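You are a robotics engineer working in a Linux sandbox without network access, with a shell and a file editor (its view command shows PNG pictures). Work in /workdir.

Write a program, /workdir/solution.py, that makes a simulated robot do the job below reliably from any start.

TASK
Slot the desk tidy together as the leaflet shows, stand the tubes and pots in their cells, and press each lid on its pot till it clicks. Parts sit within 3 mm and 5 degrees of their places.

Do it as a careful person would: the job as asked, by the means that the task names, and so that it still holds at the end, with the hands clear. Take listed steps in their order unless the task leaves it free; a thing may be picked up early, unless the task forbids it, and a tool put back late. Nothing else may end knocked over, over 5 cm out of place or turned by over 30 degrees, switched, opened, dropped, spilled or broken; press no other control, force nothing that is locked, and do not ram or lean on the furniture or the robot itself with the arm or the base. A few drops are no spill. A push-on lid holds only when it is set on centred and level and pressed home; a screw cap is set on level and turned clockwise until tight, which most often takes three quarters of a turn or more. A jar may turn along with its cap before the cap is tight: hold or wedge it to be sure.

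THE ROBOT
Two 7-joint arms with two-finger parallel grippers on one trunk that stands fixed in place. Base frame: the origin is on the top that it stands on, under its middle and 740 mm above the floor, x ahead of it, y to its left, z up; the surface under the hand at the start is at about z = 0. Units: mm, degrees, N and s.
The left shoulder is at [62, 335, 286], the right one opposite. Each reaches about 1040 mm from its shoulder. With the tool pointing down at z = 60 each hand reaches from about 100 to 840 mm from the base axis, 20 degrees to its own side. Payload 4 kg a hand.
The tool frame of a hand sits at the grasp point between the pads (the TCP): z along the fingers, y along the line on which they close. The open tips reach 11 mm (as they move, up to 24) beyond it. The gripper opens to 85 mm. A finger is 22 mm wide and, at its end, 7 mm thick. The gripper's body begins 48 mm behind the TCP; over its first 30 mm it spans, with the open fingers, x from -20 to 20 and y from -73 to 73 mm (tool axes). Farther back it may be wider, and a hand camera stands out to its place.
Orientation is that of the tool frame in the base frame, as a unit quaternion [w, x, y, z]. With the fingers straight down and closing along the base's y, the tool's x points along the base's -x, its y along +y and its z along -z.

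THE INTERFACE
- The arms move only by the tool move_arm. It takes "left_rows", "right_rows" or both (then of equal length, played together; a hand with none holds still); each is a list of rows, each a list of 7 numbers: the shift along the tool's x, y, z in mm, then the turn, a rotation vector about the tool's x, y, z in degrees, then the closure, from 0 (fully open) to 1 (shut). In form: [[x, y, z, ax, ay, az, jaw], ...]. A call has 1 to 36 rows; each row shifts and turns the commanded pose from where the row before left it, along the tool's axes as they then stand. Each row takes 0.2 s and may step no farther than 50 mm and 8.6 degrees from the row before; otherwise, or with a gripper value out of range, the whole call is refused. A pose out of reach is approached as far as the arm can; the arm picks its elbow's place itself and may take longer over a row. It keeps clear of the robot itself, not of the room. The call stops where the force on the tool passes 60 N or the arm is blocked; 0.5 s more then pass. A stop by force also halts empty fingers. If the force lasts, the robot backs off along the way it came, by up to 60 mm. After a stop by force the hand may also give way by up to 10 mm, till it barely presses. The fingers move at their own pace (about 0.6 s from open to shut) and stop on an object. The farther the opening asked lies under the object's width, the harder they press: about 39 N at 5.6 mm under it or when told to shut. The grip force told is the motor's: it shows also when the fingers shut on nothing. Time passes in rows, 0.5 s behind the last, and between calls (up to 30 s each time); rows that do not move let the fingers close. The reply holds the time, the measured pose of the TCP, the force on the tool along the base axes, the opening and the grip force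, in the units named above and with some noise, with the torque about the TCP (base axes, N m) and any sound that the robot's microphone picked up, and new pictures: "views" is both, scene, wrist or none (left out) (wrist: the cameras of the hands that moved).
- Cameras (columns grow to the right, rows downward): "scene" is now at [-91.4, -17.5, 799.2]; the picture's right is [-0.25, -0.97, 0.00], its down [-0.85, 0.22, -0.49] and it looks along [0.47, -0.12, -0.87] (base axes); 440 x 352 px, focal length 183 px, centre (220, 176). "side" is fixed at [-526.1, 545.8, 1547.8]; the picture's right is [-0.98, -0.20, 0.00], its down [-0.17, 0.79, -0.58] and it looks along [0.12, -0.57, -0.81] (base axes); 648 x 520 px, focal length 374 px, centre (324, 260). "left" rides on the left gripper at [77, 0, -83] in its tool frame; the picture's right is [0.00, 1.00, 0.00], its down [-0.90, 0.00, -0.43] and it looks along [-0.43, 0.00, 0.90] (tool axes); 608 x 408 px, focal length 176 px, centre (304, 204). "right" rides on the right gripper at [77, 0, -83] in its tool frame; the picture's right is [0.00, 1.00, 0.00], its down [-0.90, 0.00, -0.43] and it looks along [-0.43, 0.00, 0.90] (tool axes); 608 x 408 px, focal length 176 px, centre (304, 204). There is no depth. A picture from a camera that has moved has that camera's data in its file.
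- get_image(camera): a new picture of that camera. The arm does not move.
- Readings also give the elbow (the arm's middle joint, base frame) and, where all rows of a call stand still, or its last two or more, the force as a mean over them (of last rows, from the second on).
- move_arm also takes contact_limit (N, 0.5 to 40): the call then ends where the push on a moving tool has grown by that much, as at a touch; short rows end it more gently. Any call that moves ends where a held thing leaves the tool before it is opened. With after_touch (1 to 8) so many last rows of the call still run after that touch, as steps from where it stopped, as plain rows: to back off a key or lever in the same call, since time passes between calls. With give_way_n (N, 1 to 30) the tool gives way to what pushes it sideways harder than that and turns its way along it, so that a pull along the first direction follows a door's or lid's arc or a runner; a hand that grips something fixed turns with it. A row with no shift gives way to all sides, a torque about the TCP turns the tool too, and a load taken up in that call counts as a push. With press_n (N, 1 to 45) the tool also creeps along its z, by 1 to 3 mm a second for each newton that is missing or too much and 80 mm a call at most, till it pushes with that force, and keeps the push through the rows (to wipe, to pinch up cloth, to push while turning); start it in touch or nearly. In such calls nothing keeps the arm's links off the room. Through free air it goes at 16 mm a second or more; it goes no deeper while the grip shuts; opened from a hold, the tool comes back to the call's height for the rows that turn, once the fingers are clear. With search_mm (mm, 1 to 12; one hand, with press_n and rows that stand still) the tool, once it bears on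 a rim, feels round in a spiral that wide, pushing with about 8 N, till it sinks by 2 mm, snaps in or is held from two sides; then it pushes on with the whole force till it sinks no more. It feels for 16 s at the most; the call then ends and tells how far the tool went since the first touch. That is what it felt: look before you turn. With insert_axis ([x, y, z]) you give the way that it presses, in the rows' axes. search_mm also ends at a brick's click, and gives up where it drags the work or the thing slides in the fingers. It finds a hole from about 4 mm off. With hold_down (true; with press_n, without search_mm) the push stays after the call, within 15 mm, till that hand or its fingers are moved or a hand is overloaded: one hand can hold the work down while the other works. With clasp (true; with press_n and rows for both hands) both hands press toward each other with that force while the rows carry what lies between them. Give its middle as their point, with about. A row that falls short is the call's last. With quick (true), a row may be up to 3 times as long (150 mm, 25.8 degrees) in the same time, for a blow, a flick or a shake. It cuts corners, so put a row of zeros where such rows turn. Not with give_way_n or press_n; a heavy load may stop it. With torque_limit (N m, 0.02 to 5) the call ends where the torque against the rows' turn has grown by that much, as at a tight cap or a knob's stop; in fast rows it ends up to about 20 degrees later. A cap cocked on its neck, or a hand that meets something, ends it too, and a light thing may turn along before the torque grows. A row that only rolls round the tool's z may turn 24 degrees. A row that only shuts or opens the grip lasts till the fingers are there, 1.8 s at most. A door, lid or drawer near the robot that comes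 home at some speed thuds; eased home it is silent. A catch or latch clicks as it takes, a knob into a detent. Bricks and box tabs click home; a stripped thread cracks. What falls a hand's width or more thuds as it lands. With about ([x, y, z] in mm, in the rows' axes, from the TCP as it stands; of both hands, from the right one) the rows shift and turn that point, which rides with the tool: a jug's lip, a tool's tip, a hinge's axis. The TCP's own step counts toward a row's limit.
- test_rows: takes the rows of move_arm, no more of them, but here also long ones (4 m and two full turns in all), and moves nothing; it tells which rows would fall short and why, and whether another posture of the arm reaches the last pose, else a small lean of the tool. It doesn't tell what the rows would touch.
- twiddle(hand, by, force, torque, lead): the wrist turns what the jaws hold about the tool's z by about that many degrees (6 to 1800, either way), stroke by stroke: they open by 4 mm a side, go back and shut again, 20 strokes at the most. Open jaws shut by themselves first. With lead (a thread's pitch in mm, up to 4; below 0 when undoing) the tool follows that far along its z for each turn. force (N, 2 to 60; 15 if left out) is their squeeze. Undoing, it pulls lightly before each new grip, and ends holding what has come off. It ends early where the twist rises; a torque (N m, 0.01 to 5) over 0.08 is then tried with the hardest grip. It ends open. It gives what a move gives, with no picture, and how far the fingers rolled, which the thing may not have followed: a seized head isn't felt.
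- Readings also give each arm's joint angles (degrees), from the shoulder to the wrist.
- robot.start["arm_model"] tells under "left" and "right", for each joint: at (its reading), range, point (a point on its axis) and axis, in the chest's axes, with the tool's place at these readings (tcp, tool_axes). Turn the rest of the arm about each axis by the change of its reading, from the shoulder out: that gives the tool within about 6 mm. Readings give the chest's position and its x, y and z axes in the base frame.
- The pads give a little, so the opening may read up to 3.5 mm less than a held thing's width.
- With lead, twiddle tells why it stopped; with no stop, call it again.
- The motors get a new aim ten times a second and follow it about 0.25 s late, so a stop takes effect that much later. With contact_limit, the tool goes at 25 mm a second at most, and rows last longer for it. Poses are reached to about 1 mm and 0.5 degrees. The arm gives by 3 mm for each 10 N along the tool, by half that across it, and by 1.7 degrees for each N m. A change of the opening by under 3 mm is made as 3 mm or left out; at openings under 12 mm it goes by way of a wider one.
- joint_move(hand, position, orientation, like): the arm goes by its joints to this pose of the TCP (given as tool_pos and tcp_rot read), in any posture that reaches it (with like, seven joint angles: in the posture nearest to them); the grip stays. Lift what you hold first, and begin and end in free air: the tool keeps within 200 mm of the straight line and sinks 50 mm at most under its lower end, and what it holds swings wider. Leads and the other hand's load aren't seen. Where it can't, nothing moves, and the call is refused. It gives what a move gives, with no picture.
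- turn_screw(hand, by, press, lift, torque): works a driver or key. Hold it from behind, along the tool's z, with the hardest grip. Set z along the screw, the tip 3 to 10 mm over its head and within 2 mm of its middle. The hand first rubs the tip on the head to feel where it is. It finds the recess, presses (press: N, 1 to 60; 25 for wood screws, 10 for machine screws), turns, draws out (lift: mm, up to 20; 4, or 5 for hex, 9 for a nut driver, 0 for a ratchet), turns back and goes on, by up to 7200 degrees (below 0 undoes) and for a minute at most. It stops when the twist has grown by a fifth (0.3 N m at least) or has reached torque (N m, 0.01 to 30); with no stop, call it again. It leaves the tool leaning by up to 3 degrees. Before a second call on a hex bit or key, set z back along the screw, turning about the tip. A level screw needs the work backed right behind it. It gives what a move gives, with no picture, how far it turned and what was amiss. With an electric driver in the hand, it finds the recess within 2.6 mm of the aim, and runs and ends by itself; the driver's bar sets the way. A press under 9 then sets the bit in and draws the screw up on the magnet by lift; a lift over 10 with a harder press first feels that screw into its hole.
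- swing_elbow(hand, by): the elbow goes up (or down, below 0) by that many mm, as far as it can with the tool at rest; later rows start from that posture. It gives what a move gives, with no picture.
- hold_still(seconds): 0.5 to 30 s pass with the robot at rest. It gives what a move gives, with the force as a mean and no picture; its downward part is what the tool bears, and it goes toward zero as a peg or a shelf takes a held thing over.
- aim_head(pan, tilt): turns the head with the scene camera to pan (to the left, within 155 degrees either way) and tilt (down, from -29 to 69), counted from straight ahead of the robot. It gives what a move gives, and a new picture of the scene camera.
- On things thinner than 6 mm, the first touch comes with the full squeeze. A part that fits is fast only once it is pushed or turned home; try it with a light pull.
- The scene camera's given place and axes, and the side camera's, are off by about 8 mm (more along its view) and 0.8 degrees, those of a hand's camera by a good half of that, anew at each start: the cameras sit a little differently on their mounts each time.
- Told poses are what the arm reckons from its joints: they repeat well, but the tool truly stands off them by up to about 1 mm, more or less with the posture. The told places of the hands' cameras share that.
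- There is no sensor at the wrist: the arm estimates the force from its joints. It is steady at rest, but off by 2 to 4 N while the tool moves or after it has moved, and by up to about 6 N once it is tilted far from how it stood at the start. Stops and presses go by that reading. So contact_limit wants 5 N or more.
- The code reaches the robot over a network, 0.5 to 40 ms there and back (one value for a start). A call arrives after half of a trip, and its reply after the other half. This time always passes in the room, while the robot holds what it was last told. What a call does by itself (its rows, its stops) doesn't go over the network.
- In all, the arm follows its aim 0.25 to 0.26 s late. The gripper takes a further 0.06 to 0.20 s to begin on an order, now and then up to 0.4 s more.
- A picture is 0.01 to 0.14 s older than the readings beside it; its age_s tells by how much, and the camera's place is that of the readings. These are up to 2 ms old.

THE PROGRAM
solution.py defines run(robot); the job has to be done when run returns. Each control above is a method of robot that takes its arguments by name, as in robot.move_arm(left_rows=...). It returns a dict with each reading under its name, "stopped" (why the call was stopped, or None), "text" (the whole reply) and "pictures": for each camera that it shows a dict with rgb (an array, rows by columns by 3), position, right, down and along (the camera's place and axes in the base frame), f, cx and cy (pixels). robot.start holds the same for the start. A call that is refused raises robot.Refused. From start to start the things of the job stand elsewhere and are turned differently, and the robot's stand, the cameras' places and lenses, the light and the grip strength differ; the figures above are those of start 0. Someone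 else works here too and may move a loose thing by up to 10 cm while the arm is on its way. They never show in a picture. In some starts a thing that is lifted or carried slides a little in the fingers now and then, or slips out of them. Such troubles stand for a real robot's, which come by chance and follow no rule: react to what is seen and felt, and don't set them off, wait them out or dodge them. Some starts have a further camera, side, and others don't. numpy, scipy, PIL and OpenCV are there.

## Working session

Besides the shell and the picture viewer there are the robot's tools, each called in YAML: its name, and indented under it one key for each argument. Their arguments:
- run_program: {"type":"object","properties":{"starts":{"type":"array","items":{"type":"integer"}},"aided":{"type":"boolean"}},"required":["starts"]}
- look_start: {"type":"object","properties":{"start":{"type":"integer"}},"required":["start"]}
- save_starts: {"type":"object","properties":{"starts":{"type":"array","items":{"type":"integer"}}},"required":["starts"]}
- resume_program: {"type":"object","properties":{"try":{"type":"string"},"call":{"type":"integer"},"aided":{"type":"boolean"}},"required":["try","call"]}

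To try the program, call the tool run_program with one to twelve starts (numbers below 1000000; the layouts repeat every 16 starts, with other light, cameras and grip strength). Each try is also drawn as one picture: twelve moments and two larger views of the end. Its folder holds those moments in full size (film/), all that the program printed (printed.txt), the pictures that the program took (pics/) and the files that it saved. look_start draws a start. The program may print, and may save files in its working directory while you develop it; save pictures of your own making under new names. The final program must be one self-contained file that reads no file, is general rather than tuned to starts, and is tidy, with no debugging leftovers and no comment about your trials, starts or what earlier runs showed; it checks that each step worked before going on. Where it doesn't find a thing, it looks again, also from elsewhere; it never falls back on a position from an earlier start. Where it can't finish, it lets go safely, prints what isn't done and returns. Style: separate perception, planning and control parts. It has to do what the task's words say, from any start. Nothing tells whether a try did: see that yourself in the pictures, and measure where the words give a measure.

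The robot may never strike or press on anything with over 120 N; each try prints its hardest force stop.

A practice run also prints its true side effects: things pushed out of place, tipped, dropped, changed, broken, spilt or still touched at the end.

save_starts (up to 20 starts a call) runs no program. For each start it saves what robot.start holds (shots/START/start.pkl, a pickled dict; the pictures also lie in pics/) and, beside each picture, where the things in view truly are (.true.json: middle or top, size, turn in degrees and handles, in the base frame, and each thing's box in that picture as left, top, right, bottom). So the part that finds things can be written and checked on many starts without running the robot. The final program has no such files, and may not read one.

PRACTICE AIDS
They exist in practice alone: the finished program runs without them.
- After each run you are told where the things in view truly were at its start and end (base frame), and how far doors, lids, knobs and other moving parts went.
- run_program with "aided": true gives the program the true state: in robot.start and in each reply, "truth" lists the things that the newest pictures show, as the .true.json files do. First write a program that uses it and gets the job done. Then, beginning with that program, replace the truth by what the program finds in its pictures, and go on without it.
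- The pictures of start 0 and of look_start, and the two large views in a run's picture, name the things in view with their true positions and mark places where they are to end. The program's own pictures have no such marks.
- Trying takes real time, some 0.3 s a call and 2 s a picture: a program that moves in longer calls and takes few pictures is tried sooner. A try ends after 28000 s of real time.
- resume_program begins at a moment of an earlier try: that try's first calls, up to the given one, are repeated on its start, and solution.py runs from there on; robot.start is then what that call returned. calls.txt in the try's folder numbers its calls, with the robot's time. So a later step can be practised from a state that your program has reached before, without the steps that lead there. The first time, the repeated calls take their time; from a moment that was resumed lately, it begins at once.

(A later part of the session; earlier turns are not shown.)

View /workdir/runs/021_start67/film.png

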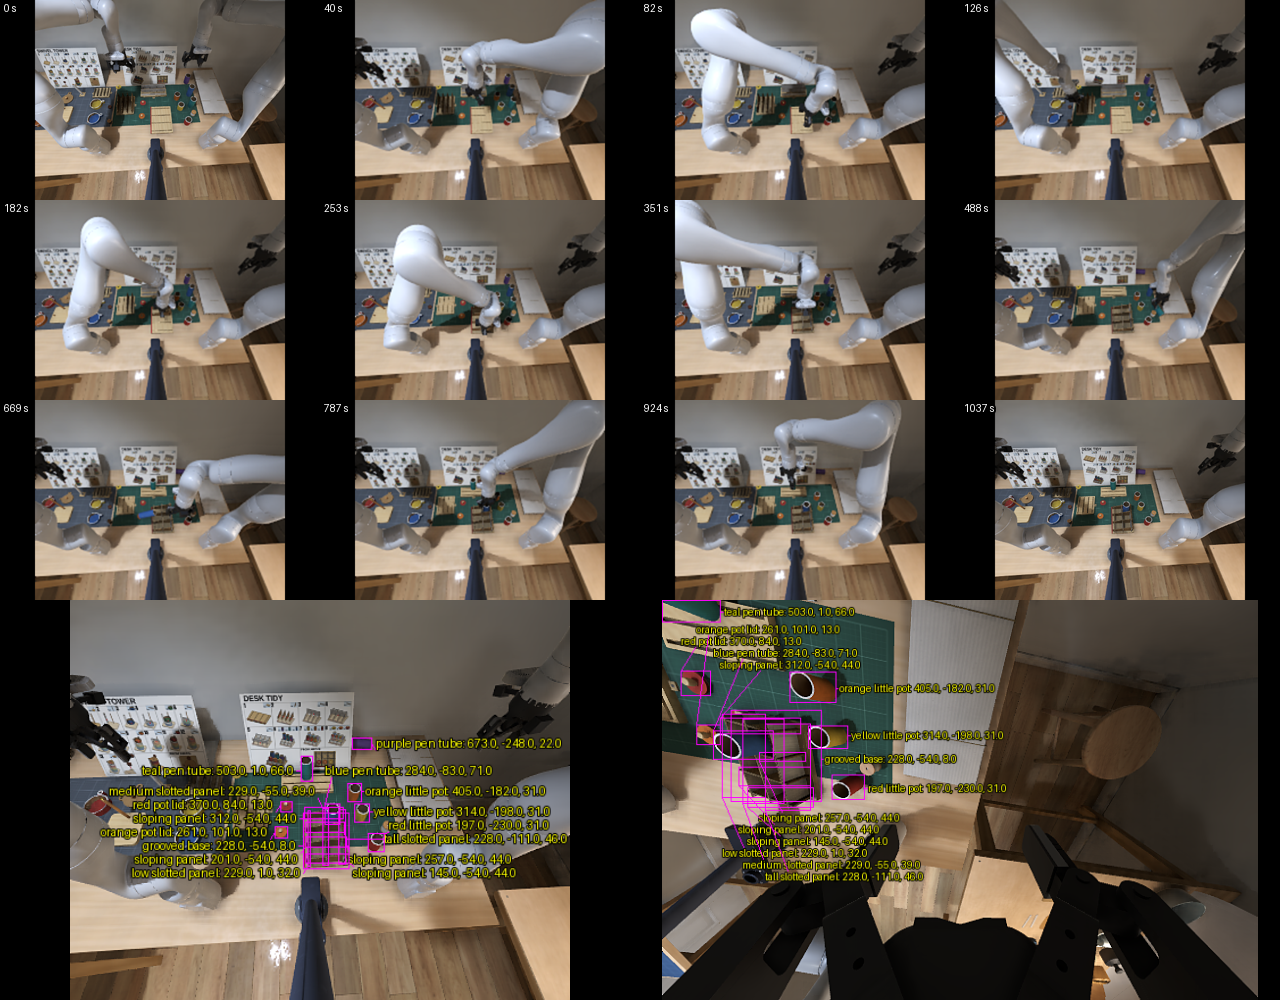

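```bash
cd /workdir; cat dev/src/20_view.py dev/src/22_search.py dev/src/26_parts.py; cat dev/vt.py
```

```text
# ======================================================================================
# Perception: pictures and the fitting of edges
# ======================================================================================

class View:
    """A picture of a hand's camera, with the pose of the tool at which it was taken."""

    def __init__(self, picture, tool, opening, mount):
        self.rgb = np.asarray(picture["rgb"], np.float32)
        self.shade = np.log(self.rgb.mean(2) + 15.0)
        self.focal = float(picture["f"])
        self.centre = np.array([picture["cx"] - 0.5, picture["cy"] - 0.5])
        self.tool, self.opening = tool, opening
        self.remount(mount)

    def remount(self, mount):
        self.mount = mount
        self.camera = self.tool @ mount
        self.free = self._free_pixels()

    def _free_pixels(self):
        """The pixels that the hand itself does not cover."""
        covered = np.zeros(self.rgb.shape[:2], np.uint8)
        for box in gripper_boxes(self.opening):
            corners = np.array(list(itertools.product(*box.T)))
            corners[:, 2] = np.maximum(corners[:, 2], -90.0)
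            pixels = self.project(corners, self.mount)
            cv2.fillConvexPoly(covered, cv2.convexHull(np.round(pixels).astype(np.int32)), 1)
        covered = cv2.dilate(covered, np.ones((7, 7), np.uint8))
        covered[:3], covered[-3:], covered[:, :3], covered[:, -3:] = 1, 1, 1, 1
        return 1 - covered

    def project(self, points, camera=None):
        local = (camera or self.camera).local(points)
        return self.centre + self.focal * local[..., :2] / np.maximum(local[..., 2:], 1.0)

    def grain(self, points):
        """How long a stretch of a level face one pixel covers at each point."""
        way = points - self.camera.pos
        depth = np.maximum(way @ self.camera.rot[:, 2], 1.0)
        return np.sqrt(depth ** 3 / np.maximum(-way[..., 2], 1.0)) / self.focal

    def pick(self, image, pixels, method=cv2.INTER_LINEAR):
        """The image's values at any array of pixel positions."""
        pixels = np.clip(pixels, -50, 5000).astype(np.float32)
        flat = pixels.reshape(len(pixels), -1, 2)
        values = cv2.remap(image, flat[..., 0], flat[..., 1], method)
        return values.reshape(pixels.shape[:-1] + image.shape[2:])

    def sees(self, points, blockers=(), margin=1.5):
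        seen = self.pick(self.free, self.project(points), cv2.INTER_NEAREST) > 0
        for blocker in blockers:
            seen &= ~blocker.hides(self.camera.pos, points, margin)
        return seen

    def colours(self, points, blockers=()):
        """The colours of those of the points that are in sight."""
        if not len(points):
            return np.zeros((0, 3), np.float32)
        return self.pick(self.rgb, self.project(points))[self.sees(points, blockers)]


@dataclass
class Edges:
    """Points on a thing's edges, in its own frame.

    Across each edge, going the way of `across`, the colour mix `mix` (weights of the logarithms
    of red, green and blue) falls; with ANY_CHANGE the colour just changes."""
    points: np.ndarray
    along: np.ndarray
    across: np.ndarray
    mix: np.ndarray
    label: np.ndarray

    def __add__(self, other):
        return Edges(*(np.concatenate(pair) for pair in zip(vars(self).values(), vars(other).values())))

    def __radd__(self, nothing):
        return self

    def __getitem__(self, chosen):
        return Edges(*(values[chosen] for values in vars(self).values()))

    def __len__(self):
        return len(self.points)


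BRIGHTNESS = (0.3, 0.5, 0.2)
REDNESS = (1.0, -1.0, 0.0)
WOODINESS = (1.0, -0.5, 0.0)
GREEN = (0.0, 1.0, 0.0)
BLUE = (0.0, 0.0, 1.0)
ANY_CHANGE = (0.0, 0.0, 0.0)
FLUTES, KNOB, NOTCHES = -1, -2, -3


def line_edge(start, end, across, mix=BRIGHTNESS, label=0, spacing=5.0):
    start, end = np.array(start, float), np.array(end, float)
    count = max(1, round(np.linalg.norm(end - start) / spacing))
    share = (np.arange(count)[:, None] + 0.5) / count
    return Edges(start + share * (end - start), np.tile(unit(end - start), (count, 1)),
                 np.tile(np.array(across, float), (count, 1)), np.tile(mix, (count, 1)), np.full(count, label))


def circle_edge(radius, z, outward, mix=BRIGHTNESS, label=0, count=48):
    radial = circle(1.0, 0.0, count)
    return Edges(radius * radial + z * UP, np.cross(UP, radial), outward * radial,
                 np.tile(mix, (count, 1)), np.full(count, label))


def silhouette(view, pose, bodies, mix, label=0, spacing=4.0):
    """The outline that a thing made of convex bodies, each given by its corners, shows in the view."""
    eye, solids, outline = pose.local(view.camera.pos), [Solid(corners) for corners in bodies], []
    for corners, solid in zip(bodies, solids):
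        ring = corners[cv2.convexHull(view.project(pose.apply(corners)).astype(np.float32), returnPoints=False).ravel()]
        normals = unit(np.cross(np.roll(ring, -1, 0) - ring, ring - eye))
        edges = sum(line_edge(start, end, normal * np.sign(normal @ (start - corners.mean(0))), mix, label, spacing)
                    for start, end, normal in zip(ring, np.roll(ring, -1, 0), normals))
        for other in solids:
            if other is not solid:
                edges = edges[~other.hides(eye, 4 * edges.points - 3 * eye, 1.0)]
        outline.append(edges)
    return sum(outline)


@dataclass
class Match:
    """Where a picture shows the edge points that it could show."""
    view: View
    edges: Edges
    pixels: np.ndarray
    normals: np.ndarray
    expected: int

    def misfit(self, pose, camera=None):
        """How far each point lies outside its edge in the picture, in pixels."""
        shown = self.view.project(pose.apply(self.edges.points), camera)
        return ((shown - self.pixels) * self.normals).sum(-1)


def match_edges(view, edges, pose, reach, blockers=(), contrast=0.06):
    """Looks, up to `reach` pixels to either side of each edge point, for the steepest fall."""
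    edges = edges[view.sees(pose.apply(edges.points), blockers)]
    if not len(edges):
        return Match(view, edges, np.zeros((0, 2)), np.zeros((0, 2)), 0)
    world = pose.apply(edges.points)
    pixels = view.project(world)
    along = unit(view.project(world + 0.1 * edges.along @ pose.rot.T) - pixels)
    normals = np.stack([-along[:, 1], along[:, 0]], -1)
    normals *= np.sign(((view.project(world + 0.1 * edges.across @ pose.rot.T) - pixels) * normals).sum(-1))[:, None]
    offsets = np.arange(-reach - 1.0, reach + 1.01, 0.25)
    grid = (pixels[:, None, None] + offsets[None, :, None, None] * normals[:, None, None]
            + np.arange(-1.5, 1.6)[None, None, :, None] * along[:, None, None])
    colours = view.pick(view.rgb, grid, cv2.INTER_CUBIC).mean(2)
    steps = (colours[:, :-6] - colours[:, 6:]) / (colours.mean(1, keepdims=True) + 12.0)
    fall = np.where(edges.mix.any(1)[:, None], (steps * edges.mix[:, None]).sum(-1), np.sqrt((steps ** 2).mean(-1)))
    offsets = offsets[3:-3]
    peak = (fall[:, 1:-1] >= fall[:, :-2]) & (fall[:, 1:-1] >= fall[:, 2:])
    nearness = 1.0 - 0.4 * (offsets[1:-1] / reach) ** 2
    best = (fall[:, 1:-1] * peak * nearness).argmax(1) + 1
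    index = np.arange(len(best))
    before, at, after = fall[index, best - 1], fall[index, best], fall[index, best + 1]
    found = offsets[best] + 0.125 * np.clip((before - after) / np.minimum(before - 2 * at + after, -1e-9), -2, 2)
    good = peak[index, best - 1] & (at > contrast)
    return Match(view, edges[good], (pixels + found[:, None] * normals)[good], normals[good], len(edges))


def match_flutes(view, panel, placed, pose, reach, blockers=()):
    """Looks to either side of a panel's top edge for the zigzag of its corrugation.

    `placed` is the panel's pose in the frame of the thing that is fitted."""
    period = FLUTE / math.hypot(1.0, panel.slope)
    middles = np.arange(period - panel.half_length, panel.half_length - period, period)
    edges = Edges(placed.apply(np.c_[np.full_like(middles, panel.zigzag), middles, panel.top(middles)]),
                  *(np.tile(row, (len(middles), 1)) for row in (placed.rot[:, 1], placed.rot[:, 0], BRIGHTNESS)),
                  np.full(len(middles), FLUTES))
    world, along = pose.apply(edges.points), pose.rot @ placed.rot @ [0.0, 1.0, panel.slope]
    lengthwise = view.project(world + period * along) - view.project(world)
    facing = unit(view.camera.pos - world) @ (pose.rot @ placed.rot[:, 2])
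    seen = view.sees(world, blockers, -0.5) & (np.linalg.norm(lengthwise, axis=1) > 3.2) & (facing > 0.3)
    edges, world, lengthwise = edges[seen], world[seen], lengthwise[seen]
    if not len(edges):
        return Match(view, edges, np.zeros((0, 2)), np.zeros((0, 2)), 0)
    across = pose.rot @ placed.rot[:, 0]
    offsets, steps = 0.25 * np.arange(-4 * reach - 5, 4 * reach + 6), np.arange(-9.5, 10.0) / 8
    grid = world[:, None, None] + offsets[:, None, None] * across + period * steps[:, None] * along
    window = np.hanning(len(steps) + 2)[1:-1]
    shades = view.pick(view.shade, view.project(grid), cv2.INTER_CUBIC)
    waves = (shades - (shades @ window / window.sum())[..., None]) @ (window * np.exp(2j * np.pi * steps)) / window.sum()
    left, right = waves[:, :-10], waves[:, 10:]
    strength = np.abs(left - right) - np.abs(left + right)
    best = strength.argmax(1)
    good = (strength.max(1) > 0.015) & (best > 0) & (best < strength.shape[1] - 1)
    pixels = view.project(world + offsets[best + 5, None] * across)
    return Match(view, edges[good], pixels[good], unit(lengthwise[good, ::-1] * [-1, 1]), len(edges))


@dataclass
class Fit:
    pose: Pose
    matches: list

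    def share(self, *labels, within=0.9):
        """The share of the edge points in view that lie on an edge of the picture."""
        return self.count(*labels, within=within) / max(1, sum(match.expected for match in self.matches))

    def count(self, *labels, within=0.9):
        return sum(int(((np.abs(match.misfit(self.pose)) < within)
                        & (np.isin(match.edges.label, labels) | (not labels))).sum()) for match in self.matches)


FLAT = (60.0, 60.0, 0.0, 0.0, 0.0, 30.0)


def fit_edges(views, edges, guess, slack=FLAT, reaches=(5, 3, 2), blockers=(), contrast=0.06, panels=()):
    """Moves a thing from the guess till its edges, and the tops of its panels, lie on those of the pictures.

    `slack` tells how far it is expected to be off, along and about each of its own axes."""
    slack = np.array(slack, float)
    loose = slack > 0
    change, matches = np.zeros(loose.sum()), []

    def moved(values):
        six = np.zeros(6)
        six[loose] = values
        return guess.nudged(six)

    def misfits(values):
        pose = moved(values)
        return np.concatenate([match.misfit(pose) for match in matches] + [0.5 * values / slack[loose]])

    for reach in reaches:
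        pose = moved(change)
        matches = [match_edges(view, edges(view, pose) if callable(edges) else edges, pose, reach, blockers, contrast)
                   for view in views if edges is not None]
        matches += [match_flutes(view, panel, placed, pose, reach + 0.5, blockers) for view in views for panel, placed in panels]
        change = least_squares(misfits, change, loss="cauchy", f_scale=reach / 4, max_nfev=25, xtol=1e-4).x
    return Fit(moved(change), matches)


class Area:
    """A grid over a part of the table."""

    def __init__(self, low, high, step=2.0):
        self.step = step
        self.x, self.y = np.meshgrid(np.arange(low[0], high[0], step), np.arange(low[1], high[1], step))

    def slopes(self, views, z, mix):
        """Which way the colour mix rises at the height z, as a mean over the views that show the place."""
        points = np.stack([self.x, self.y, np.full_like(self.x, z)], -1)
        total, seen = np.zeros((2, *self.x.shape), np.float32), np.zeros(self.x.shape, np.float32)
        for view in views:
            pixels = view.project(points)
            shown = view.pick(view.free, pixels, cv2.INTER_NEAREST) * (view.grain(points) < 5.0)
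            if shown.any():
                image = cv2.GaussianBlur(view.pick(np.log(view.rgb + 12.0) @ np.float32(mix), pixels), (0, 0), 0.8)
                slope = np.array(np.gradient(image, self.step)[::-1])
                total += shown * slope / (np.hypot(*slope) + 0.025)
                seen += shown
        return total / np.maximum(seen, min(len(views), 2.0))

    def search(self, views, edges, yaws=(0.0,), count=1, apart=20.0):
        """The places, best first, where a thing's level edges agree with the views: (score, pose) pairs."""
        kinds, kind = np.unique(np.c_[edges.points[:, 2], edges.mix], axis=0, return_inverse=True)
        slopes = [self.slopes(views, row[0], row[1:]) for row in kinds]
        radius = math.ceil(np.linalg.norm(edges.points[:, :2], axis=1).max() / self.step) + 1
        best, best_yaw = np.full(self.x.shape, -1.0), np.zeros(self.x.shape)
        for yaw in yaws:
            cells = np.round(edges.points @ about_z(yaw).T / self.step).astype(int) + radius
            across, score = edges.across @ about_z(yaw).T, 0.0
            for index, slope in enumerate(slopes):
                chosen = kind.ravel() == index
                for axis in (0, 1):
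                    kernel = np.zeros((2 * radius + 1,) * 2, np.float32)
                    np.add.at(kernel, (cells[chosen, 1], cells[chosen, 0]), -across[chosen, axis] / len(edges))
                    score = score + cv2.filter2D(slope[axis], -1, kernel, borderType=cv2.BORDER_CONSTANT)
            best_yaw[score > best] = yaw
            best = np.maximum(best, score)
        found = []
        for _ in range(count):
            at = np.unravel_index(best.argmax(), best.shape)
            found.append((float(best[at]), level(self.x[at], self.y[at], 0.0, best_yaw[at])))
            best[np.hypot(self.x - self.x[at], self.y - self.y[at]) < apart] = -1.0
        return found


def around(place, radius, step=2.0):
    return Area(place[:2] - radius, place[:2] + radius, step)


TABLE = ((-40.0, -520.0), (700.0, 440.0))


def tray_edges(rack, z, mix):
    corners = block(rack.half, 0.0)[[0, 2, 6, 4]] + z * UP
    return sum(line_edge(a + 3 * unit(b - a), b - 3 * unit(b - a), unit((a + b) * [1, 1, 0]), mix, spacing=3.0)
               for a, b in zip(corners, np.roll(corners, -1, 0)))


def fit_rack(views, rack, guess, panels):
    """The rack's pose near the guess, by its tray and by the panels that still stand in it."""
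    seats = [(panel, rack.seat(panel)) for panel in panels]
    blockers = [Solid((guess @ seat).apply(panel.corners())) for panel, seat in seats]
    return fit_edges(views, tray_edges(rack, RACK_TOP, (0.6, 0.4, 0.0)), guess, FLAT, (4, 2, 2), blockers, panels=seats)


def find_rack(views, close_views, rack, base):
    """The full rack: found by its outline against the mat, turned the right way by its panels' tops."""
    bodies = [block(rack.half, RACK_TOP)] + [rack.seat(panel).apply(panel.corners()) for panel in rack.panels]
    places = Area(*TABLE, 3.0).search(views, tray_edges(rack, 0.7 * RACK_TOP, REDNESS), np.arange(0.0, 180.0, 3.0), 6, 40.0)
    fits = [fit_edges(views, lambda view, pose: silhouette(view, pose, bodies, REDNESS), spun(place, spin),
                      FLAT, (4, 2, 2), contrast=0.12)
            for _, place in places for spin in (0.0, 180.0) if apart(place, base) > 100.0]
    place = max(fits, key=Fit.share).pose
    return max((fit_rack(views + close_views, rack, spun(place, spin), rack.panels) for spin in (0.0, 180.0)),
               key=lambda fit: fit.count(FLUTES))


def fit_standing_panel(views, panel, guess, blockers=()):
    """Where the top edge of a panel lies, across its board, when it stands or leans in a groove."""
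    return max((fit_edges(views, None, guess.nudged([0, 0, 0, 0, lean, 0]), (3, 0, 0, 0, 0, 2), (3, 2), blockers,
                          panels=[(panel, level(0, 0, 0))]) for lean in (0.0, -4.5, 4.5, -9.0, 9.0)), key=Fit.count)


def top_offset(panel, pose, upright):
    """How far to the side of its upright place a panel's top edge is."""
    return abs(upright.local(pose.apply(panel.height * UP))[0])


def tint(part, colours):
    """How well each of the colours agrees with the part's, from 0 to 1."""
    hue, saturation, _ = cv2.cvtColor(np.float32(colours)[None] / 255.0, cv2.COLOR_RGB2HSV)[0].T
    least = 0.12 if part.colour[1] > 30.0 else 0.33
    return np.exp(-(wrap(hue - part.colour[0]) / part.colour[1]) ** 2) * np.clip((saturation - least) / 0.15, 0.0, 1.0)


def chroma(part):
    """The colour mix in which the part stands out, whatever the light."""
    logs = np.log(cv2.cvtColor(np.float32([[[part.colour[0], 0.65, 1.0]]]), cv2.COLOR_HSV2RGB)[0, 0])
    return tuple(2.0 * (logs - logs.mean()) / np.ptp(logs))


def colour_share(part, views, pose, blockers=()):
    """How much of a cup's wall, or of a lid's disc, shows the part's colour."""
    colours = []
    for view in views:
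        if isinstance(part, Lid):
            points = np.r_[circle(13.0, LID_DISC), circle(18.0, LID_DISC)]
        else:
            points = np.concatenate([circle(CUP_RADIUS, z) for z in np.linspace(8.0, part.height - 8.0, 6)])
            facing = (unit(pose.local(view.camera.pos) - points) * points)[:, :2].sum(1) / CUP_RADIUS
            points = points[facing > 0.15]
        colours.append(view.colours(pose.apply(points), blockers))
    colours = np.concatenate(colours)
    return float(tint(part, colours).mean()) if len(colours) > 8 else 0.0


def top_edges(part):
    """The edges of a cup's white rim, or of a lid's disc."""
    if isinstance(part, Lid):
        return circle_edge(CUP_RADIUS, (PLUG + LID_DISC) / 2, 1.0, chroma(part))
    return circle_edge(CUP_BORE, part.height, -1.0) + circle_edge(CUP_RADIUS, part.height, 1.0, BLUE)


def fit_round(views, part, guess, blockers=(), reaches=(4, 2, 2)):
    """A cup's or a lid's pose near the guess."""
    def lid_edges(view, pose):
        disc = silhouette(view, pose, [cylinder(CUP_RADIUS, PLUG, LID_DISC)], ANY_CHANGE, spacing=3.0)
        return disc + circle_edge(KNOB_RADIUS, part.height, 1.0, BLUE, KNOB, 20)

    edges = lid_edges if isinstance(part, Lid) else top_edges(part)
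    return fit_edges(views, edges, guess, (20, 20, 0, 0, 0, 0), reaches, blockers, 0.12)


@dataclass
class Sighting:
    sureness: float
    pose: Pose


def sight_round(views, part, guess, blockers=()):
    """A cup or a lid near the guess, and how sure it is by shape and colour that it is this one."""
    fit = fit_round(views, part, guess, blockers)
    sureness = fit.share(within=1.2) * min(1.0, fit.count(within=1.2) / 16) * colour_share(part, views, fit.pose, blockers)
    if isinstance(part, Lid):
        sureness *= min(1.0, 6.0 * fit.share(KNOB, within=1.2))
    return Sighting(sureness * (0.7 if isinstance(part, Lid) else 1.0), fit.pose)


def find_round(views, part, area, scene):
    """The likeliest place in the area for a cup or a lid that stands on the table."""
    taken = [pose for other, pose in scene.poses(but=[part]).items() if not isinstance(other, Panel)]
    places = [place for _, place in area.search(views, top_edges(part), count=8)
              if all(apart(place, pose) > 35.0 for pose in taken)]
    sightings = [sight_round(views, part, place, scene.solids(but=[part])) for place in places]
    return max(sightings, key=lambda sighting: sighting.sureness, default=Sighting(0.0, None))


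import numpy as np,cv2,json,pickle
def load(f):
    p=json.load(open(f[:-4]+'.json')); p={k:(np.array(v) if isinstance(v,list) else v) for k,v in p.items()}
    p['rgb']=cv2.imread(f)[...,::-1].copy(); return p
def proj(p,P):
    d=np.asarray(P,float)-p['position']; z=d@p['along']
    return np.stack([p['cx']+p['f']*(d@p['right'])/z,p['cy']+p['f']*(d@p['down'])/z],-1)
def rect(p,o,u,v,ur,vr,res=5,grid=10,gain=1,off=0.5):
    a=np.arange(ur[0],ur[1],1/res);b=np.arange(vr[1],vr[0],-1/res)
    P=np.array(o,float)+a[None,:,None]*np.array(u,float)+b[:,None,None]*np.array(v,float)
    q=(proj(p,P)-off).astype(np.float32)
    im=cv2.remap(p['rgb'],q[...,0],q[...,1],cv2.INTER_CUBIC)
    if gain!=1: im=(255*(im/255.)**(1/gain)).astype(np.uint8)
    if grid:
        for g in range(int(np.ceil(ur[0]/grid))*grid,int(ur[1]),grid):
            c=int((g-ur[0])*res); cv2.line(im,(c,0),(c,8),(0,255,255),1); cv2.putText(im,str(g),(c-10,20),0,0.35,(0,255,255),1)
            for h in range(int(np.ceil(vr[0]/grid))*grid,int(vr[1]),grid):
                r=int((vr[1]-h)*res); cv2.circle(im,(c,r),1,(0,255,255),-1)
        for h in range(int(np.ceil(vr[0]/grid))*grid,int(vr[1]),grid):
            r=int((vr[1]-h)*res); cv2.putText(im,str(h),(2,r+4),0,0.35,(0,255,255),1)
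    return im
def save(f,ims,cols=1):
    if not isinstance(ims,list): ims=[ims]
    ims=[i if i.ndim==3 else np.dstack([i]*3) for i in ims]
    H=max(i.shape[0] for i in ims);W=max(i.shape[1] for i in ims)
    ims=[np.pad(i,((0,H-i.shape[0]),(0,W-i.shape[1]),(0,0))) for i in ims]
    while len(ims)%cols: ims.append(np.zeros_like(ims[0]))
    cv2.imwrite(f,np.vstack([np.hstack(ims[i:i+cols]) for i in range(0,len(ims),cols)])[...,::-1])
```

```bash
cd /workdir/dev; cat > a.py <<'E'
from dd import *
ims=[]
for run,n in (((21,67),83),((21,67),110),((21,67),115),((21,66),102),((21,64),79)):
    c=[c for c in cases([run]) if c.n==n][0]
    t=c.truth; print(run,n,c.part.name,t)
    for v in c.views[:5]:
        p=v.project(np.array(t['centre'])); x,y=int(np.clip(p[0],60,548)),int(np.clip(p[1],50,358))
        ims.append(pic(v,2.1,(x-60,y-50,x+60,y+50)))
    ims+= [np.zeros_like(ims[0])]*(5-len(c.views[:5]))
save('/workdir/pics/m.png',ims,5)
E
python3 a.py
```

```text
(21, 67) 83 teal tube {'name': 'teal pen tube', 'centre': [284.0, -325.0, 22.0], 'size': [44.0, 44.0, 100.0], 'yaw': -68.0, 'tilt': 90, 'foot_top_z': [-9.0, 52.0]}
(21, 67) 110 blue tube {'name': 'blue pen tube', 'centre': [252.0, 48.0, 54.0], 'size': [44.0, 44.0, 112.0], 'yaw': -5.0, 'tilt': 115, 'foot_top_z': [7.0, 100.0]}
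(21, 67) 115 blue tube {'name': 'blue pen tube', 'centre': [435.0, -290.0, 56.0], 'size': [44.0, 44.0, 112.0], 'yaw': 151.0, 'tilt': 180, 'foot_top_z': [0.0, 112.0]}
(21, 66) 102 teal tube {'name': 'teal pen tube', 'centre': [260.0, -161.0, 22.0], 'size': [44.0, 44.0, 100.0], 'yaw': -80.0, 'tilt': 90, 'foot_top_z': [-4.0, 47.0]}
(21, 64) 79 purple tube {'name': 'purple pen tube', 'centre': [51.0, -215.0, 22.0], 'size': [44.0, 44.0, 88.0], 'yaw': -120.0, 'tilt': 90, 'foot_top_z': [-4.0, 47.0]}
```

View /workdir/pics/m.png

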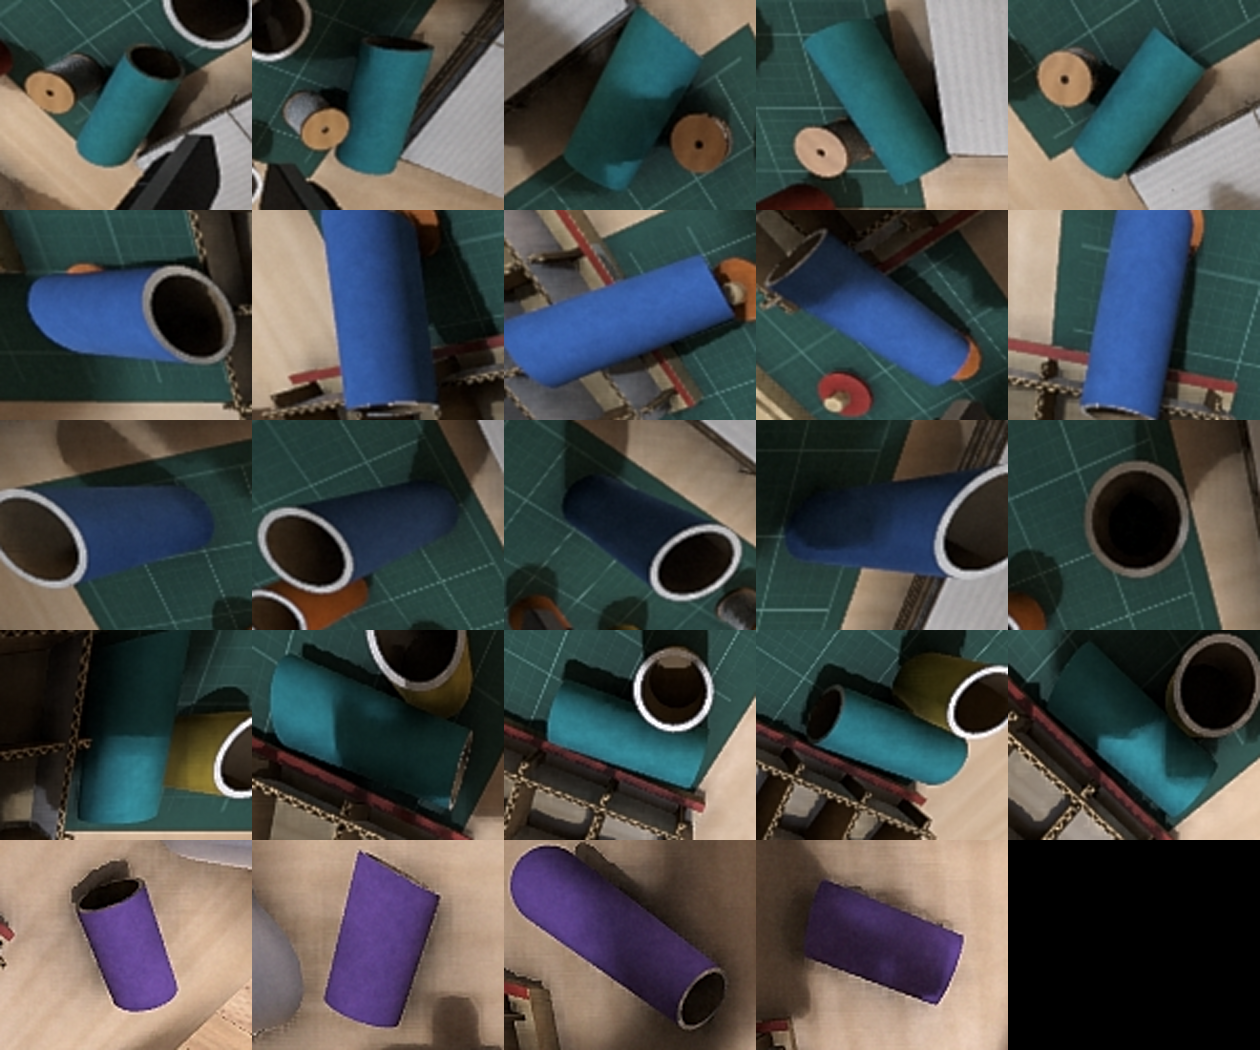

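```bash
cd /workdir/dev; ls ../shots | tr '\n' ' '; cat > a.py <<'E'
from vt import *
import glob
ims=[]
for s in (0,1,2,3,5,8):
    p=load(f'/workdir/shots/{s}/pics/000_scene.png')
    im=cv2.resize(p['rgb'],None,fx=2,fy=2,interpolation=cv2.INTER_CUBIC)
    for x,c in((650,(255,0,0)),(700,(255,255,0)),(750,(0,255,255))):
        for y in range(-900,900,50):
            q=proj(p,[x,y,0])*2; cv2.circle(im,tuple(int(a) for a in q),1,c,-1)
    ims.append(im[100:420,120:760])
save('/workdir/pics/m.png',ims,2)
E
python3 a.py
```

```text
0 1 10 11 12 13 14 15 2 3 4 5 6 7 8 9 
```

View /workdir/pics/m.png

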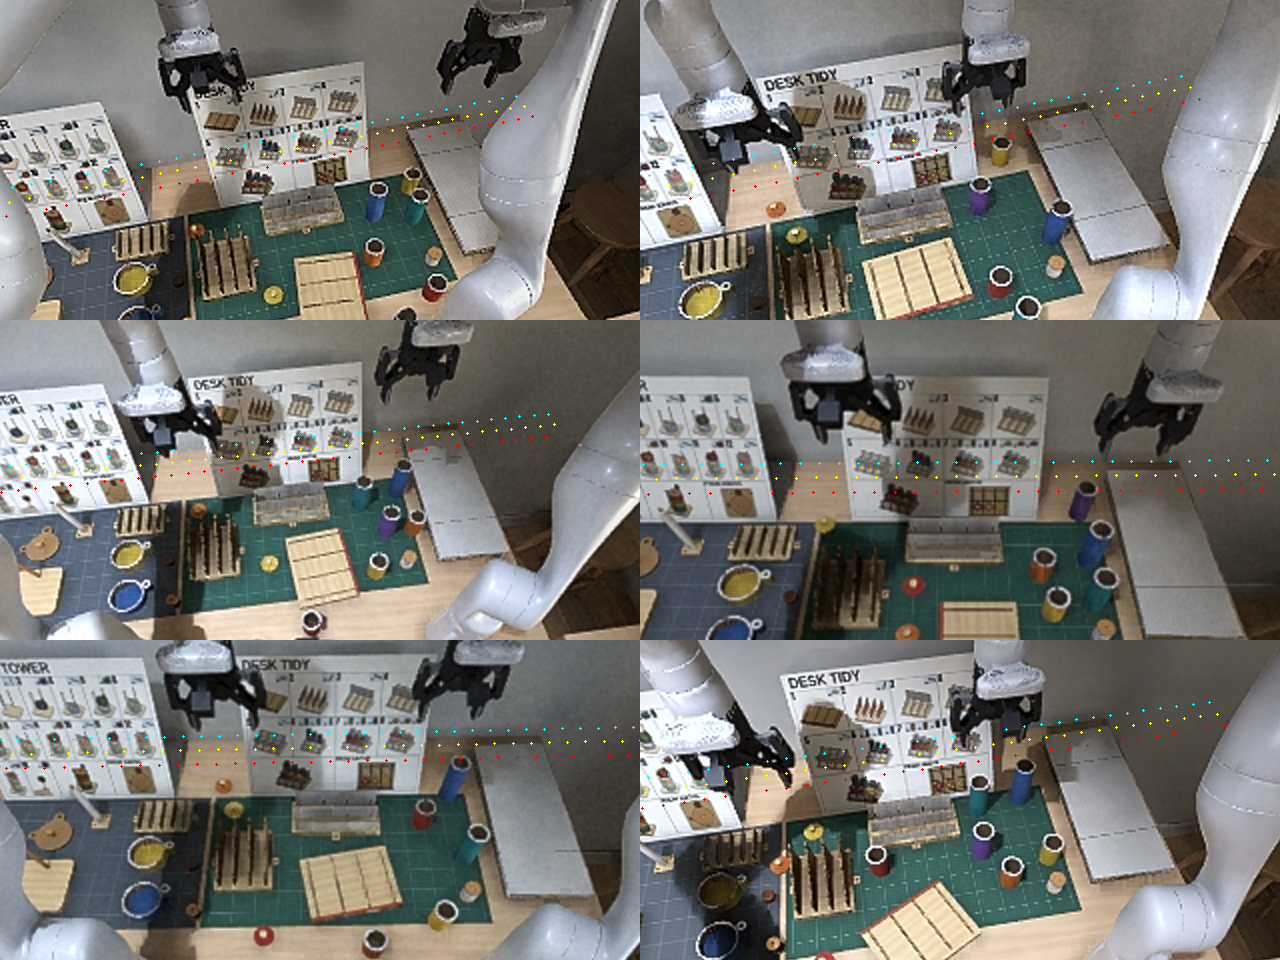

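```bash
cd /workdir/dev; cat > a.py <<'E'
from ed import *
sub('10',"LEAFLET_FOOT, LEAFLET_SLOPE, LEAFLET_ENDS = 75.0, 1.3, (-230, 600)\n","LEAFLET_FOOT, LEAFLET_SLOPE, LEAFLET_ENDS = 75.0, 1.3, (-230, 600)\nWALL = 255.0\n")
sub('10','''        return self.height / 2 * UP

''','''        return self.height / 2 * UP

    def turned_over(self, pose):
        """The pose in which the part takes up the same room with its top and its foot swapped."""
        return pose @ Pose(2.0 * self.filling().mean(0) * UP, turn([0.0, 180.0, 0.0]))

''')
sub('10','''    """A tube or a pot; its colour is a hue and how far the light may shift that."""''','''    """A tube, which is open at both ends, or a pot; its colour is a hue and how far the light may shift that."""''')
sub('10',"np.linspace(3.0, self.height - 5.0, 4)","np.linspace(4.0, self.height - 4.0, 4)")
cut('35',"def leaflet_outline","def clearance",'''def backdrop(scene, free):
    """Points on the wall, and on the leaflets that lean against it behind the slotted panels, except round a free place."""
    rack = scene.racks[RACKS[1]]
    wall = [[WALL, y, z] for y in range(-700, 700, 20) for z in range(0, 500, 25)]
    leaflets = np.array([[LEAFLET_FOOT + back, y, LEAFLET_SLOPE * back]
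                         for back in range(0, 200, 10) for y in range(*LEAFLET_ENDS, 15)])
    back, y, _ = rack.local(free)
    return rack.apply(np.r_[wall, leaflets[(np.abs(leaflets[:, 1] - y) > 45.0) | (back < LEAFLET_FOOT - 20.0)]])


''')
sub('35',"leaflet_outline(scene, poses","backdrop(scene, poses")
sub('27','''    def lines(self, points, ahead):''','''    def halo(self, corners):
        """How far the colour just outside the outline of each row of corners speaks for the part too."""
        pixels, ways = self.view.project(corners), circle(1.0, 0.0, 12)[:, :2]
        middles = pixels.mean(1, keepdims=True)
        reach = ((pixels - middles) @ ways.T).max(1) + 4.0
        return self.view.pick(self.votes, (middles + reach[..., None] * ways) / 2 - 0.25).clip(0.0).mean(1)

    def lines(self, points, ahead):''')
sub('27','''        lowest = self._placed(self.part.corners(), middles, axes)[..., 2].min(1)
        unlikely = -0.1''','''        corners = self._placed(self.part.corners(), middles, axes)
        lowest = corners[..., 2].min(1)
        unlikely = -0.1''')
sub('27',"return np.mean([witness.colour(inside).mean(1) for witness in self.witnesses], 0) - unlikely",
 "return np.mean([witness.colour(inside).mean(1) - 1.5 * witness.halo(corners) for witness in self.witnesses], 0) - unlikely")
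sub('27','''    turned_over = Pose(2.0 * part.filling().mean(0) * UP, turn([0.0, 180.0, 0.0]))
''','')
sub('27',"(guess, guess @ turned_over)","(guess, part.turned_over(guess))")
sub('27','''def edges_any_way(''','''def likely_places(views, part, scene, count=3):
    """The places on the table where the views show a cup's or a lid's colour best."""
    search, grid = Search(views, part, scene), Area(*TABLE, 8.0)
    middles = np.c_[grid.x.ravel(), grid.y.ravel(), np.full(grid.x.size, min(part.height / 2, CUP_RADIUS))]
    ways_up = [about_z(yaw) @ turn([0.0, 90.0 * isinstance(part, Cup), 0.0]) for yaw in (0.0, 45.0, 90.0, 135.0)]
    scores = np.max([search.scores(middles, np.tile(axes, (len(middles), 1, 1))) for axes in ways_up], 0)
    places = []
    for _ in range(count):
        places.append(middles[scores.argmax()] * [1, 1, 0])
        scores[np.linalg.norm(middles - places[-1], axis=1) < 110.0] = -math.inf
    return places


def edges_any_way(''')
sub('22',"TABLE = ((-40.0, -520.0), (700.0, 440.0))","TABLE = ((-40.0, -520.0), (700.0, 440.0))")
E
python3 a.py; cat > b.py <<'E'
from dd import *
import time
for run in [(21,s) for s in range(64,68)][int(sys.argv[1])::2]:
    for c in cases([run])[:11]:
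        if len(c.views)<2: continue
        t=c.truth; s=Scout.spot(types.SimpleNamespace(scene=c.scene),c.part,c.views,c.place)
        L=likely_places(c.views,c.part,c.scene)
        print(run,c.n,c.part.name,len(c.views),'dist',round(np.linalg.norm((t['centre']-c.place)[:2])),f'sure {s.sureness:.2f}','err',np.linalg.norm(s.pose.apply(c.part.middle)-t['centre']).round(1),round(s.pose.tilt),t['tilt'],'likely',[round(np.linalg.norm((p-t['centre'])[:2])) for p in L],flush=True)
E
(python3 b.py 0 > /tmp/o0 2>&1 & python3 b.py 1 > /tmp/o1 2>&1; wait); cat /tmp/o0 /tmp/o1
```

```text
(21, 64) 75 purple tube 4 dist 79 sure 0.81 err 1.0 90 90 likely [3, 318, 306]
(21, 64) 79 purple tube 4 dist 0 sure 0.80 err 0.9 90 90 likely [3, 318, 488]
(21, 64) 84 purple tube 5 dist 42 sure 0.46 err 2.8 90 90 likely [6, 225, 229]
(21, 64) 89 purple tube 5 dist 3 sure 0.09 err 24.3 0 180 likely [265, 258, 552]
(21, 64) 96 teal tube 5 dist 81 sure 0.11 err 1.7 90 90 likely [152, 3, 110]
(21, 64) 101 teal tube 5 dist 1 sure 0.22 err 2.0 90 90 likely [118, 151, 3]
(21, 66) 84 purple tube 5 dist 3 sure 0.87 err 0.8 0 0 likely [486, 294, 356]
(21, 66) 97 teal tube 5 dist 137 sure 0.42 err 1.3 90 90 likely [8, 265, 396]
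(21, 66) 102 teal tube 5 dist 1 sure 0.54 err 1.2 90 90 likely [4, 116, 385]
(21, 66) 107 teal tube 5 dist 2 sure 0.09 err 226.2 0 180 likely [176, 134, 277]
(21, 66) 114 blue tube 5 dist 2 sure 0.93 err 0.6 0 0 likely [259, 284, 403]
(21, 66) 125 teal tube 5 dist 2 sure 0.09 err 12.4 179 180 likely [170, 176, 246]
(21, 66) 130 teal tube 5 dist 90 sure 0.18 err 1.3 0 180 likely [159, 152, 264]
(21, 66) 135 teal tube 5 dist 172 sure 0.17 err 23.5 0 180 likely [134, 268, 179]
(21, 66) 140 teal tube 5 dist 191 sure 0.23 err 16.4 0 180 likely [257, 152, 168]
(21, 66) 145 teal tube 5 dist 4 sure 0.12 err 257.3 0 180 likely [255, 209, 246]
(21, 66) 150 teal tube 5 dist 292 sure 0.10 err 148.5 0 180 likely [172, 172, 387]
(21, 65) 82 purple tube 5 dist 4 sure 0.58 err 0.7 0 0 likely [683, 273, 545]
(21, 65) 96 teal tube 5 dist 172 sure 0.63 err 1.4 91 90 likely [4, 555, 432]
(21, 65) 103 blue tube 5 dist 195 sure 0.30 err 2.8 89 90 likely [5, 316, 642]
(21, 65) 108 blue tube 5 dist 1 sure 0.56 err 2.5 90 90 likely [5, 283, 642]
(21, 65) 113 blue tube 5 dist 1 sure 0.53 err 1.0 0 0 likely [647, 274, 267]
(21, 65) 124 teal tube 5 dist 172 sure 0.69 err 1.3 90 90 likely [4, 253, 250]
(21, 65) 128 teal tube 4 dist 252 sure 0.03 err 274.8 0 90 likely [11, 247, 447]
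(21, 65) 133 teal tube 5 dist 272 sure 0.01 err 258.5 91 90 likely [259, 254, 478]
(21, 65) 138 teal tube 5 dist 463 sure 0.02 err 484.9 0 90 likely [270, 570, 11]
(21, 65) 143 teal tube 5 dist 474 sure 0.11 err 634.2 0 90 likely [4, 484, 595]
(21, 65) 148 teal tube 5 dist 447 sure 0.03 err 408.1 89 90 likely [4, 278, 581]
(21, 67) 76 purple tube 5 dist 114 sure 0.06 err 2.0 90 90 likely [1, 616, 721]
(21, 67) 83 teal tube 5 dist 66 sure 0.69 err 1.4 90 90 likely [6, 259, 217]
(21, 67) 88 teal tube 5 dist 2 sure 0.65 err 1.6 90 90 likely [6, 244, 206]
(21, 67) 93 teal tube 5 dist 3 sure 0.06 err 224.0 0 180 likely [133, 168, 202]
(21, 67) 98 teal tube 5 dist 167 sure 0.29 err 16.1 0 180 likely [126, 192, 167]
(21, 67) 105 blue tube 5 dist 135 sure 0.27 err 2.0 64 115 likely [40, 376, 612]
(21, 67) 110 blue tube 5 dist 1 sure 0.48 err 1.7 65 115 likely [4, 385, 618]
(21, 67) 115 blue tube 5 dist 1 sure 0.93 err 0.6 0 180 likely [528, 274, 348]
(21, 67) 127 purple tube 5 dist 114 sure 0.21 err 1.7 90 90 likely [1, 763, 660]
(21, 67) 132 purple tube 5 dist 239 sure 0.02 err 612.7 0 90 likely [1, 763, 286]
(21, 67) 137 purple tube 5 dist 299 sure 0.03 err 670.8 0 90 likely [17, 763, 325]
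```

```bash
cd /workdir/dev; cat > b.py <<'E'
from dv import *
def hsv(c): return cv2.cvtColor(np.float32(c)[None]/255,cv2.COLOR_RGB2HSV)[0]
for d in sorted(glob.glob('/workdir/runs/0[12]*'))[::3]:
    if not os.path.exists(d+'/views.pkl'): continue
    V=[]
    with open(d+'/views.pkl','rb') as fh:
        for i in range(16):
            q=pickle.load(fh); v=View(dict(rgb=q['rgb'],f=q['f'],cx=304,cy=204),Pose(*q['tool']),q['opening'],Pose(*q['mount'])); v.side=q['side']; v.truth=q['truth']; V.append(v)
    T={t['name']:t for v in V for t in (v.truth or [])}
    if 'teal pen tube' not in T: continue
    c=np.array(T['teal pen tube']['centre']); b=T['grooved base']; B=level(*b['centre'][:2],0,b['yaw']); ys=T['medium slotted panel']['centre'][1]
    out=os.path.basename(d)
    for side in('right','left'):
        te=[];ma=[];wo=[]
        for v in V:
            if v.side!=side: continue
            P=np.concatenate([circle(22,z) for z in (30,50,70,85)]); f=(unit(v.camera.pos-(P+c*[1,1,0]))*P)[:,:2].sum(1)/22
            te.append(v.colours(P[f>.4]+c*[1,1,0]))
            ma.append(v.colours(np.array([[x,ys+y,0.] for x in range(280,520,10) for y in range(-300,120,10)])))
            wo.append(v.colours(B.apply([[x,y,15.] for x in(-56,0,56) for y in(-30,0,30)])))
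        te,ma,wo=map(np.concatenate,(te,ma,wo)); w=np.median(wo,0)
        if len(te)<5: continue
        H=hsv(ma); ma=ma[(H[:,0]>130)&(H[:,0]<200)&(H[:,1]>.25)]
        k=np.array([200,175,145])/w; k/=k[1]
        out+=f" | {side[0]} teal{np.median(hsv(te),0)} mat{np.median(hsv(ma),0)} wb {np.median(hsv(te*k),0)[0]:.0f} {np.median(hsv(ma*k),0)[0]:.0f}"
    print(out)
E
python3 b.py
```

```text
Traceback (most recent call last):
  File "/workdir/dev/b.py", line 8, in <module>
    q=pickle.load(fh); v=View(dict(rgb=q['rgb'],f=q['f'],cx=304,cy=204),Pose(*q['tool']),q['opening'],Pose(*q['mount'])); v.side=q['side']; v.truth=q['truth']; V.append(v)
EOFError: Ran out of input
```

```bash
cd /workdir/dev; sed -i "s#runs/0\[12\]\*'))\[::3\]#runs/0[12]*'))[12::3]#" b.py; sed -i 's/            q=pickle.load(fh); v=/            try: q=pickle.load(fh)\n            except EOFError: break\n            v=/' b.py; python3 b.py
```

```text
011_start28 | r teal[186.9    0.66   0.23] mat[184.43   0.46   0.38] wb 174 163 | l teal[189.55   0.66   0.34] mat[177.24   0.41   0.34] wb 187 172
011_start31 | r teal[174.21   0.63   0.16] mat[166.45   0.4    0.37] wb 170 157 | l teal[180.94   0.62   0.29] mat[163.42   0.4    0.33] wb 185 169
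012_start21 | r teal[184.07   0.65   0.24] mat[169.21   0.4    0.29] wb 185 170 | l teal[186.15   0.65   0.27] mat[168.79   0.41   0.24] wb 188 171
013_start34 | r teal[181.27   0.6    0.28] mat[164.31   0.38   0.31] wb 184 168 | l teal[180.39   0.63   0.22] mat[162.07   0.4    0.2 ] wb 186 170
014_start40 | r teal[185.96   0.59   0.27] mat[174.32   0.36   0.41] wb 177 155 | l teal[179.92   0.55   0.25] mat[158.67   0.32   0.29] wb 182 164
014_start43 | r teal[168.89   0.55   0.25] mat[151.43   0.33   0.29] wb 178 166 | l teal[174.71   0.56   0.26] mat[161.41   0.34   0.31] wb 180 169
015_start46 | r teal[179.97   0.66   0.13] mat[170.27   0.4    0.26] wb 181 171 | l teal[184.57   0.62   0.26] mat[166.33   0.4    0.24] wb 188 171
015_start49 | r teal[177.71   0.61   0.19] mat[171.96   0.4    0.26] wb 175 167 | l teal[180.45   0.59   0.25] mat[171.08   0.39   0.27] wb 181 171
017_start58 | r teal[186.23   0.61   0.32] mat[169.84   0.37   0.31] wb 185 168 | l teal[185.1    0.62   0.27] mat[167.63   0.37   0.25] wb 188 174
018_start43 | r teal[171.47   0.55   0.26] mat[151.41   0.33   0.29] wb 180 165 | l teal[174.54   0.56   0.25] mat[161.34   0.35   0.3 ] wb 181 170
019_start60 | r teal[181.17   0.6    0.22] mat[163.97   0.37   0.28] wb 183 167 | l teal[177.49   0.59   0.27] mat[161.14   0.37   0.31] wb 184 171
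019_start63 | r teal[177.66   0.61   0.2 ] mat[163.45   0.38   0.29] wb 182 170 | l teal[179.3    0.58   0.3 ] mat[156.84   0.36   0.29] wb 187 170
020_start62 | r teal[187.1    0.66   0.17] mat[175.38   0.39   0.25] wb 185 171 | l teal[191.65   0.64   0.38] mat[178.78   0.38   0.27] wb 189 173
021_start65 | r teal[177.85   0.59   0.24] mat[171.3    0.41   0.34] wb 176 168 | l teal[176.28   0.57   0.29] mat[167.3    0.39   0.33] wb 177 167
```

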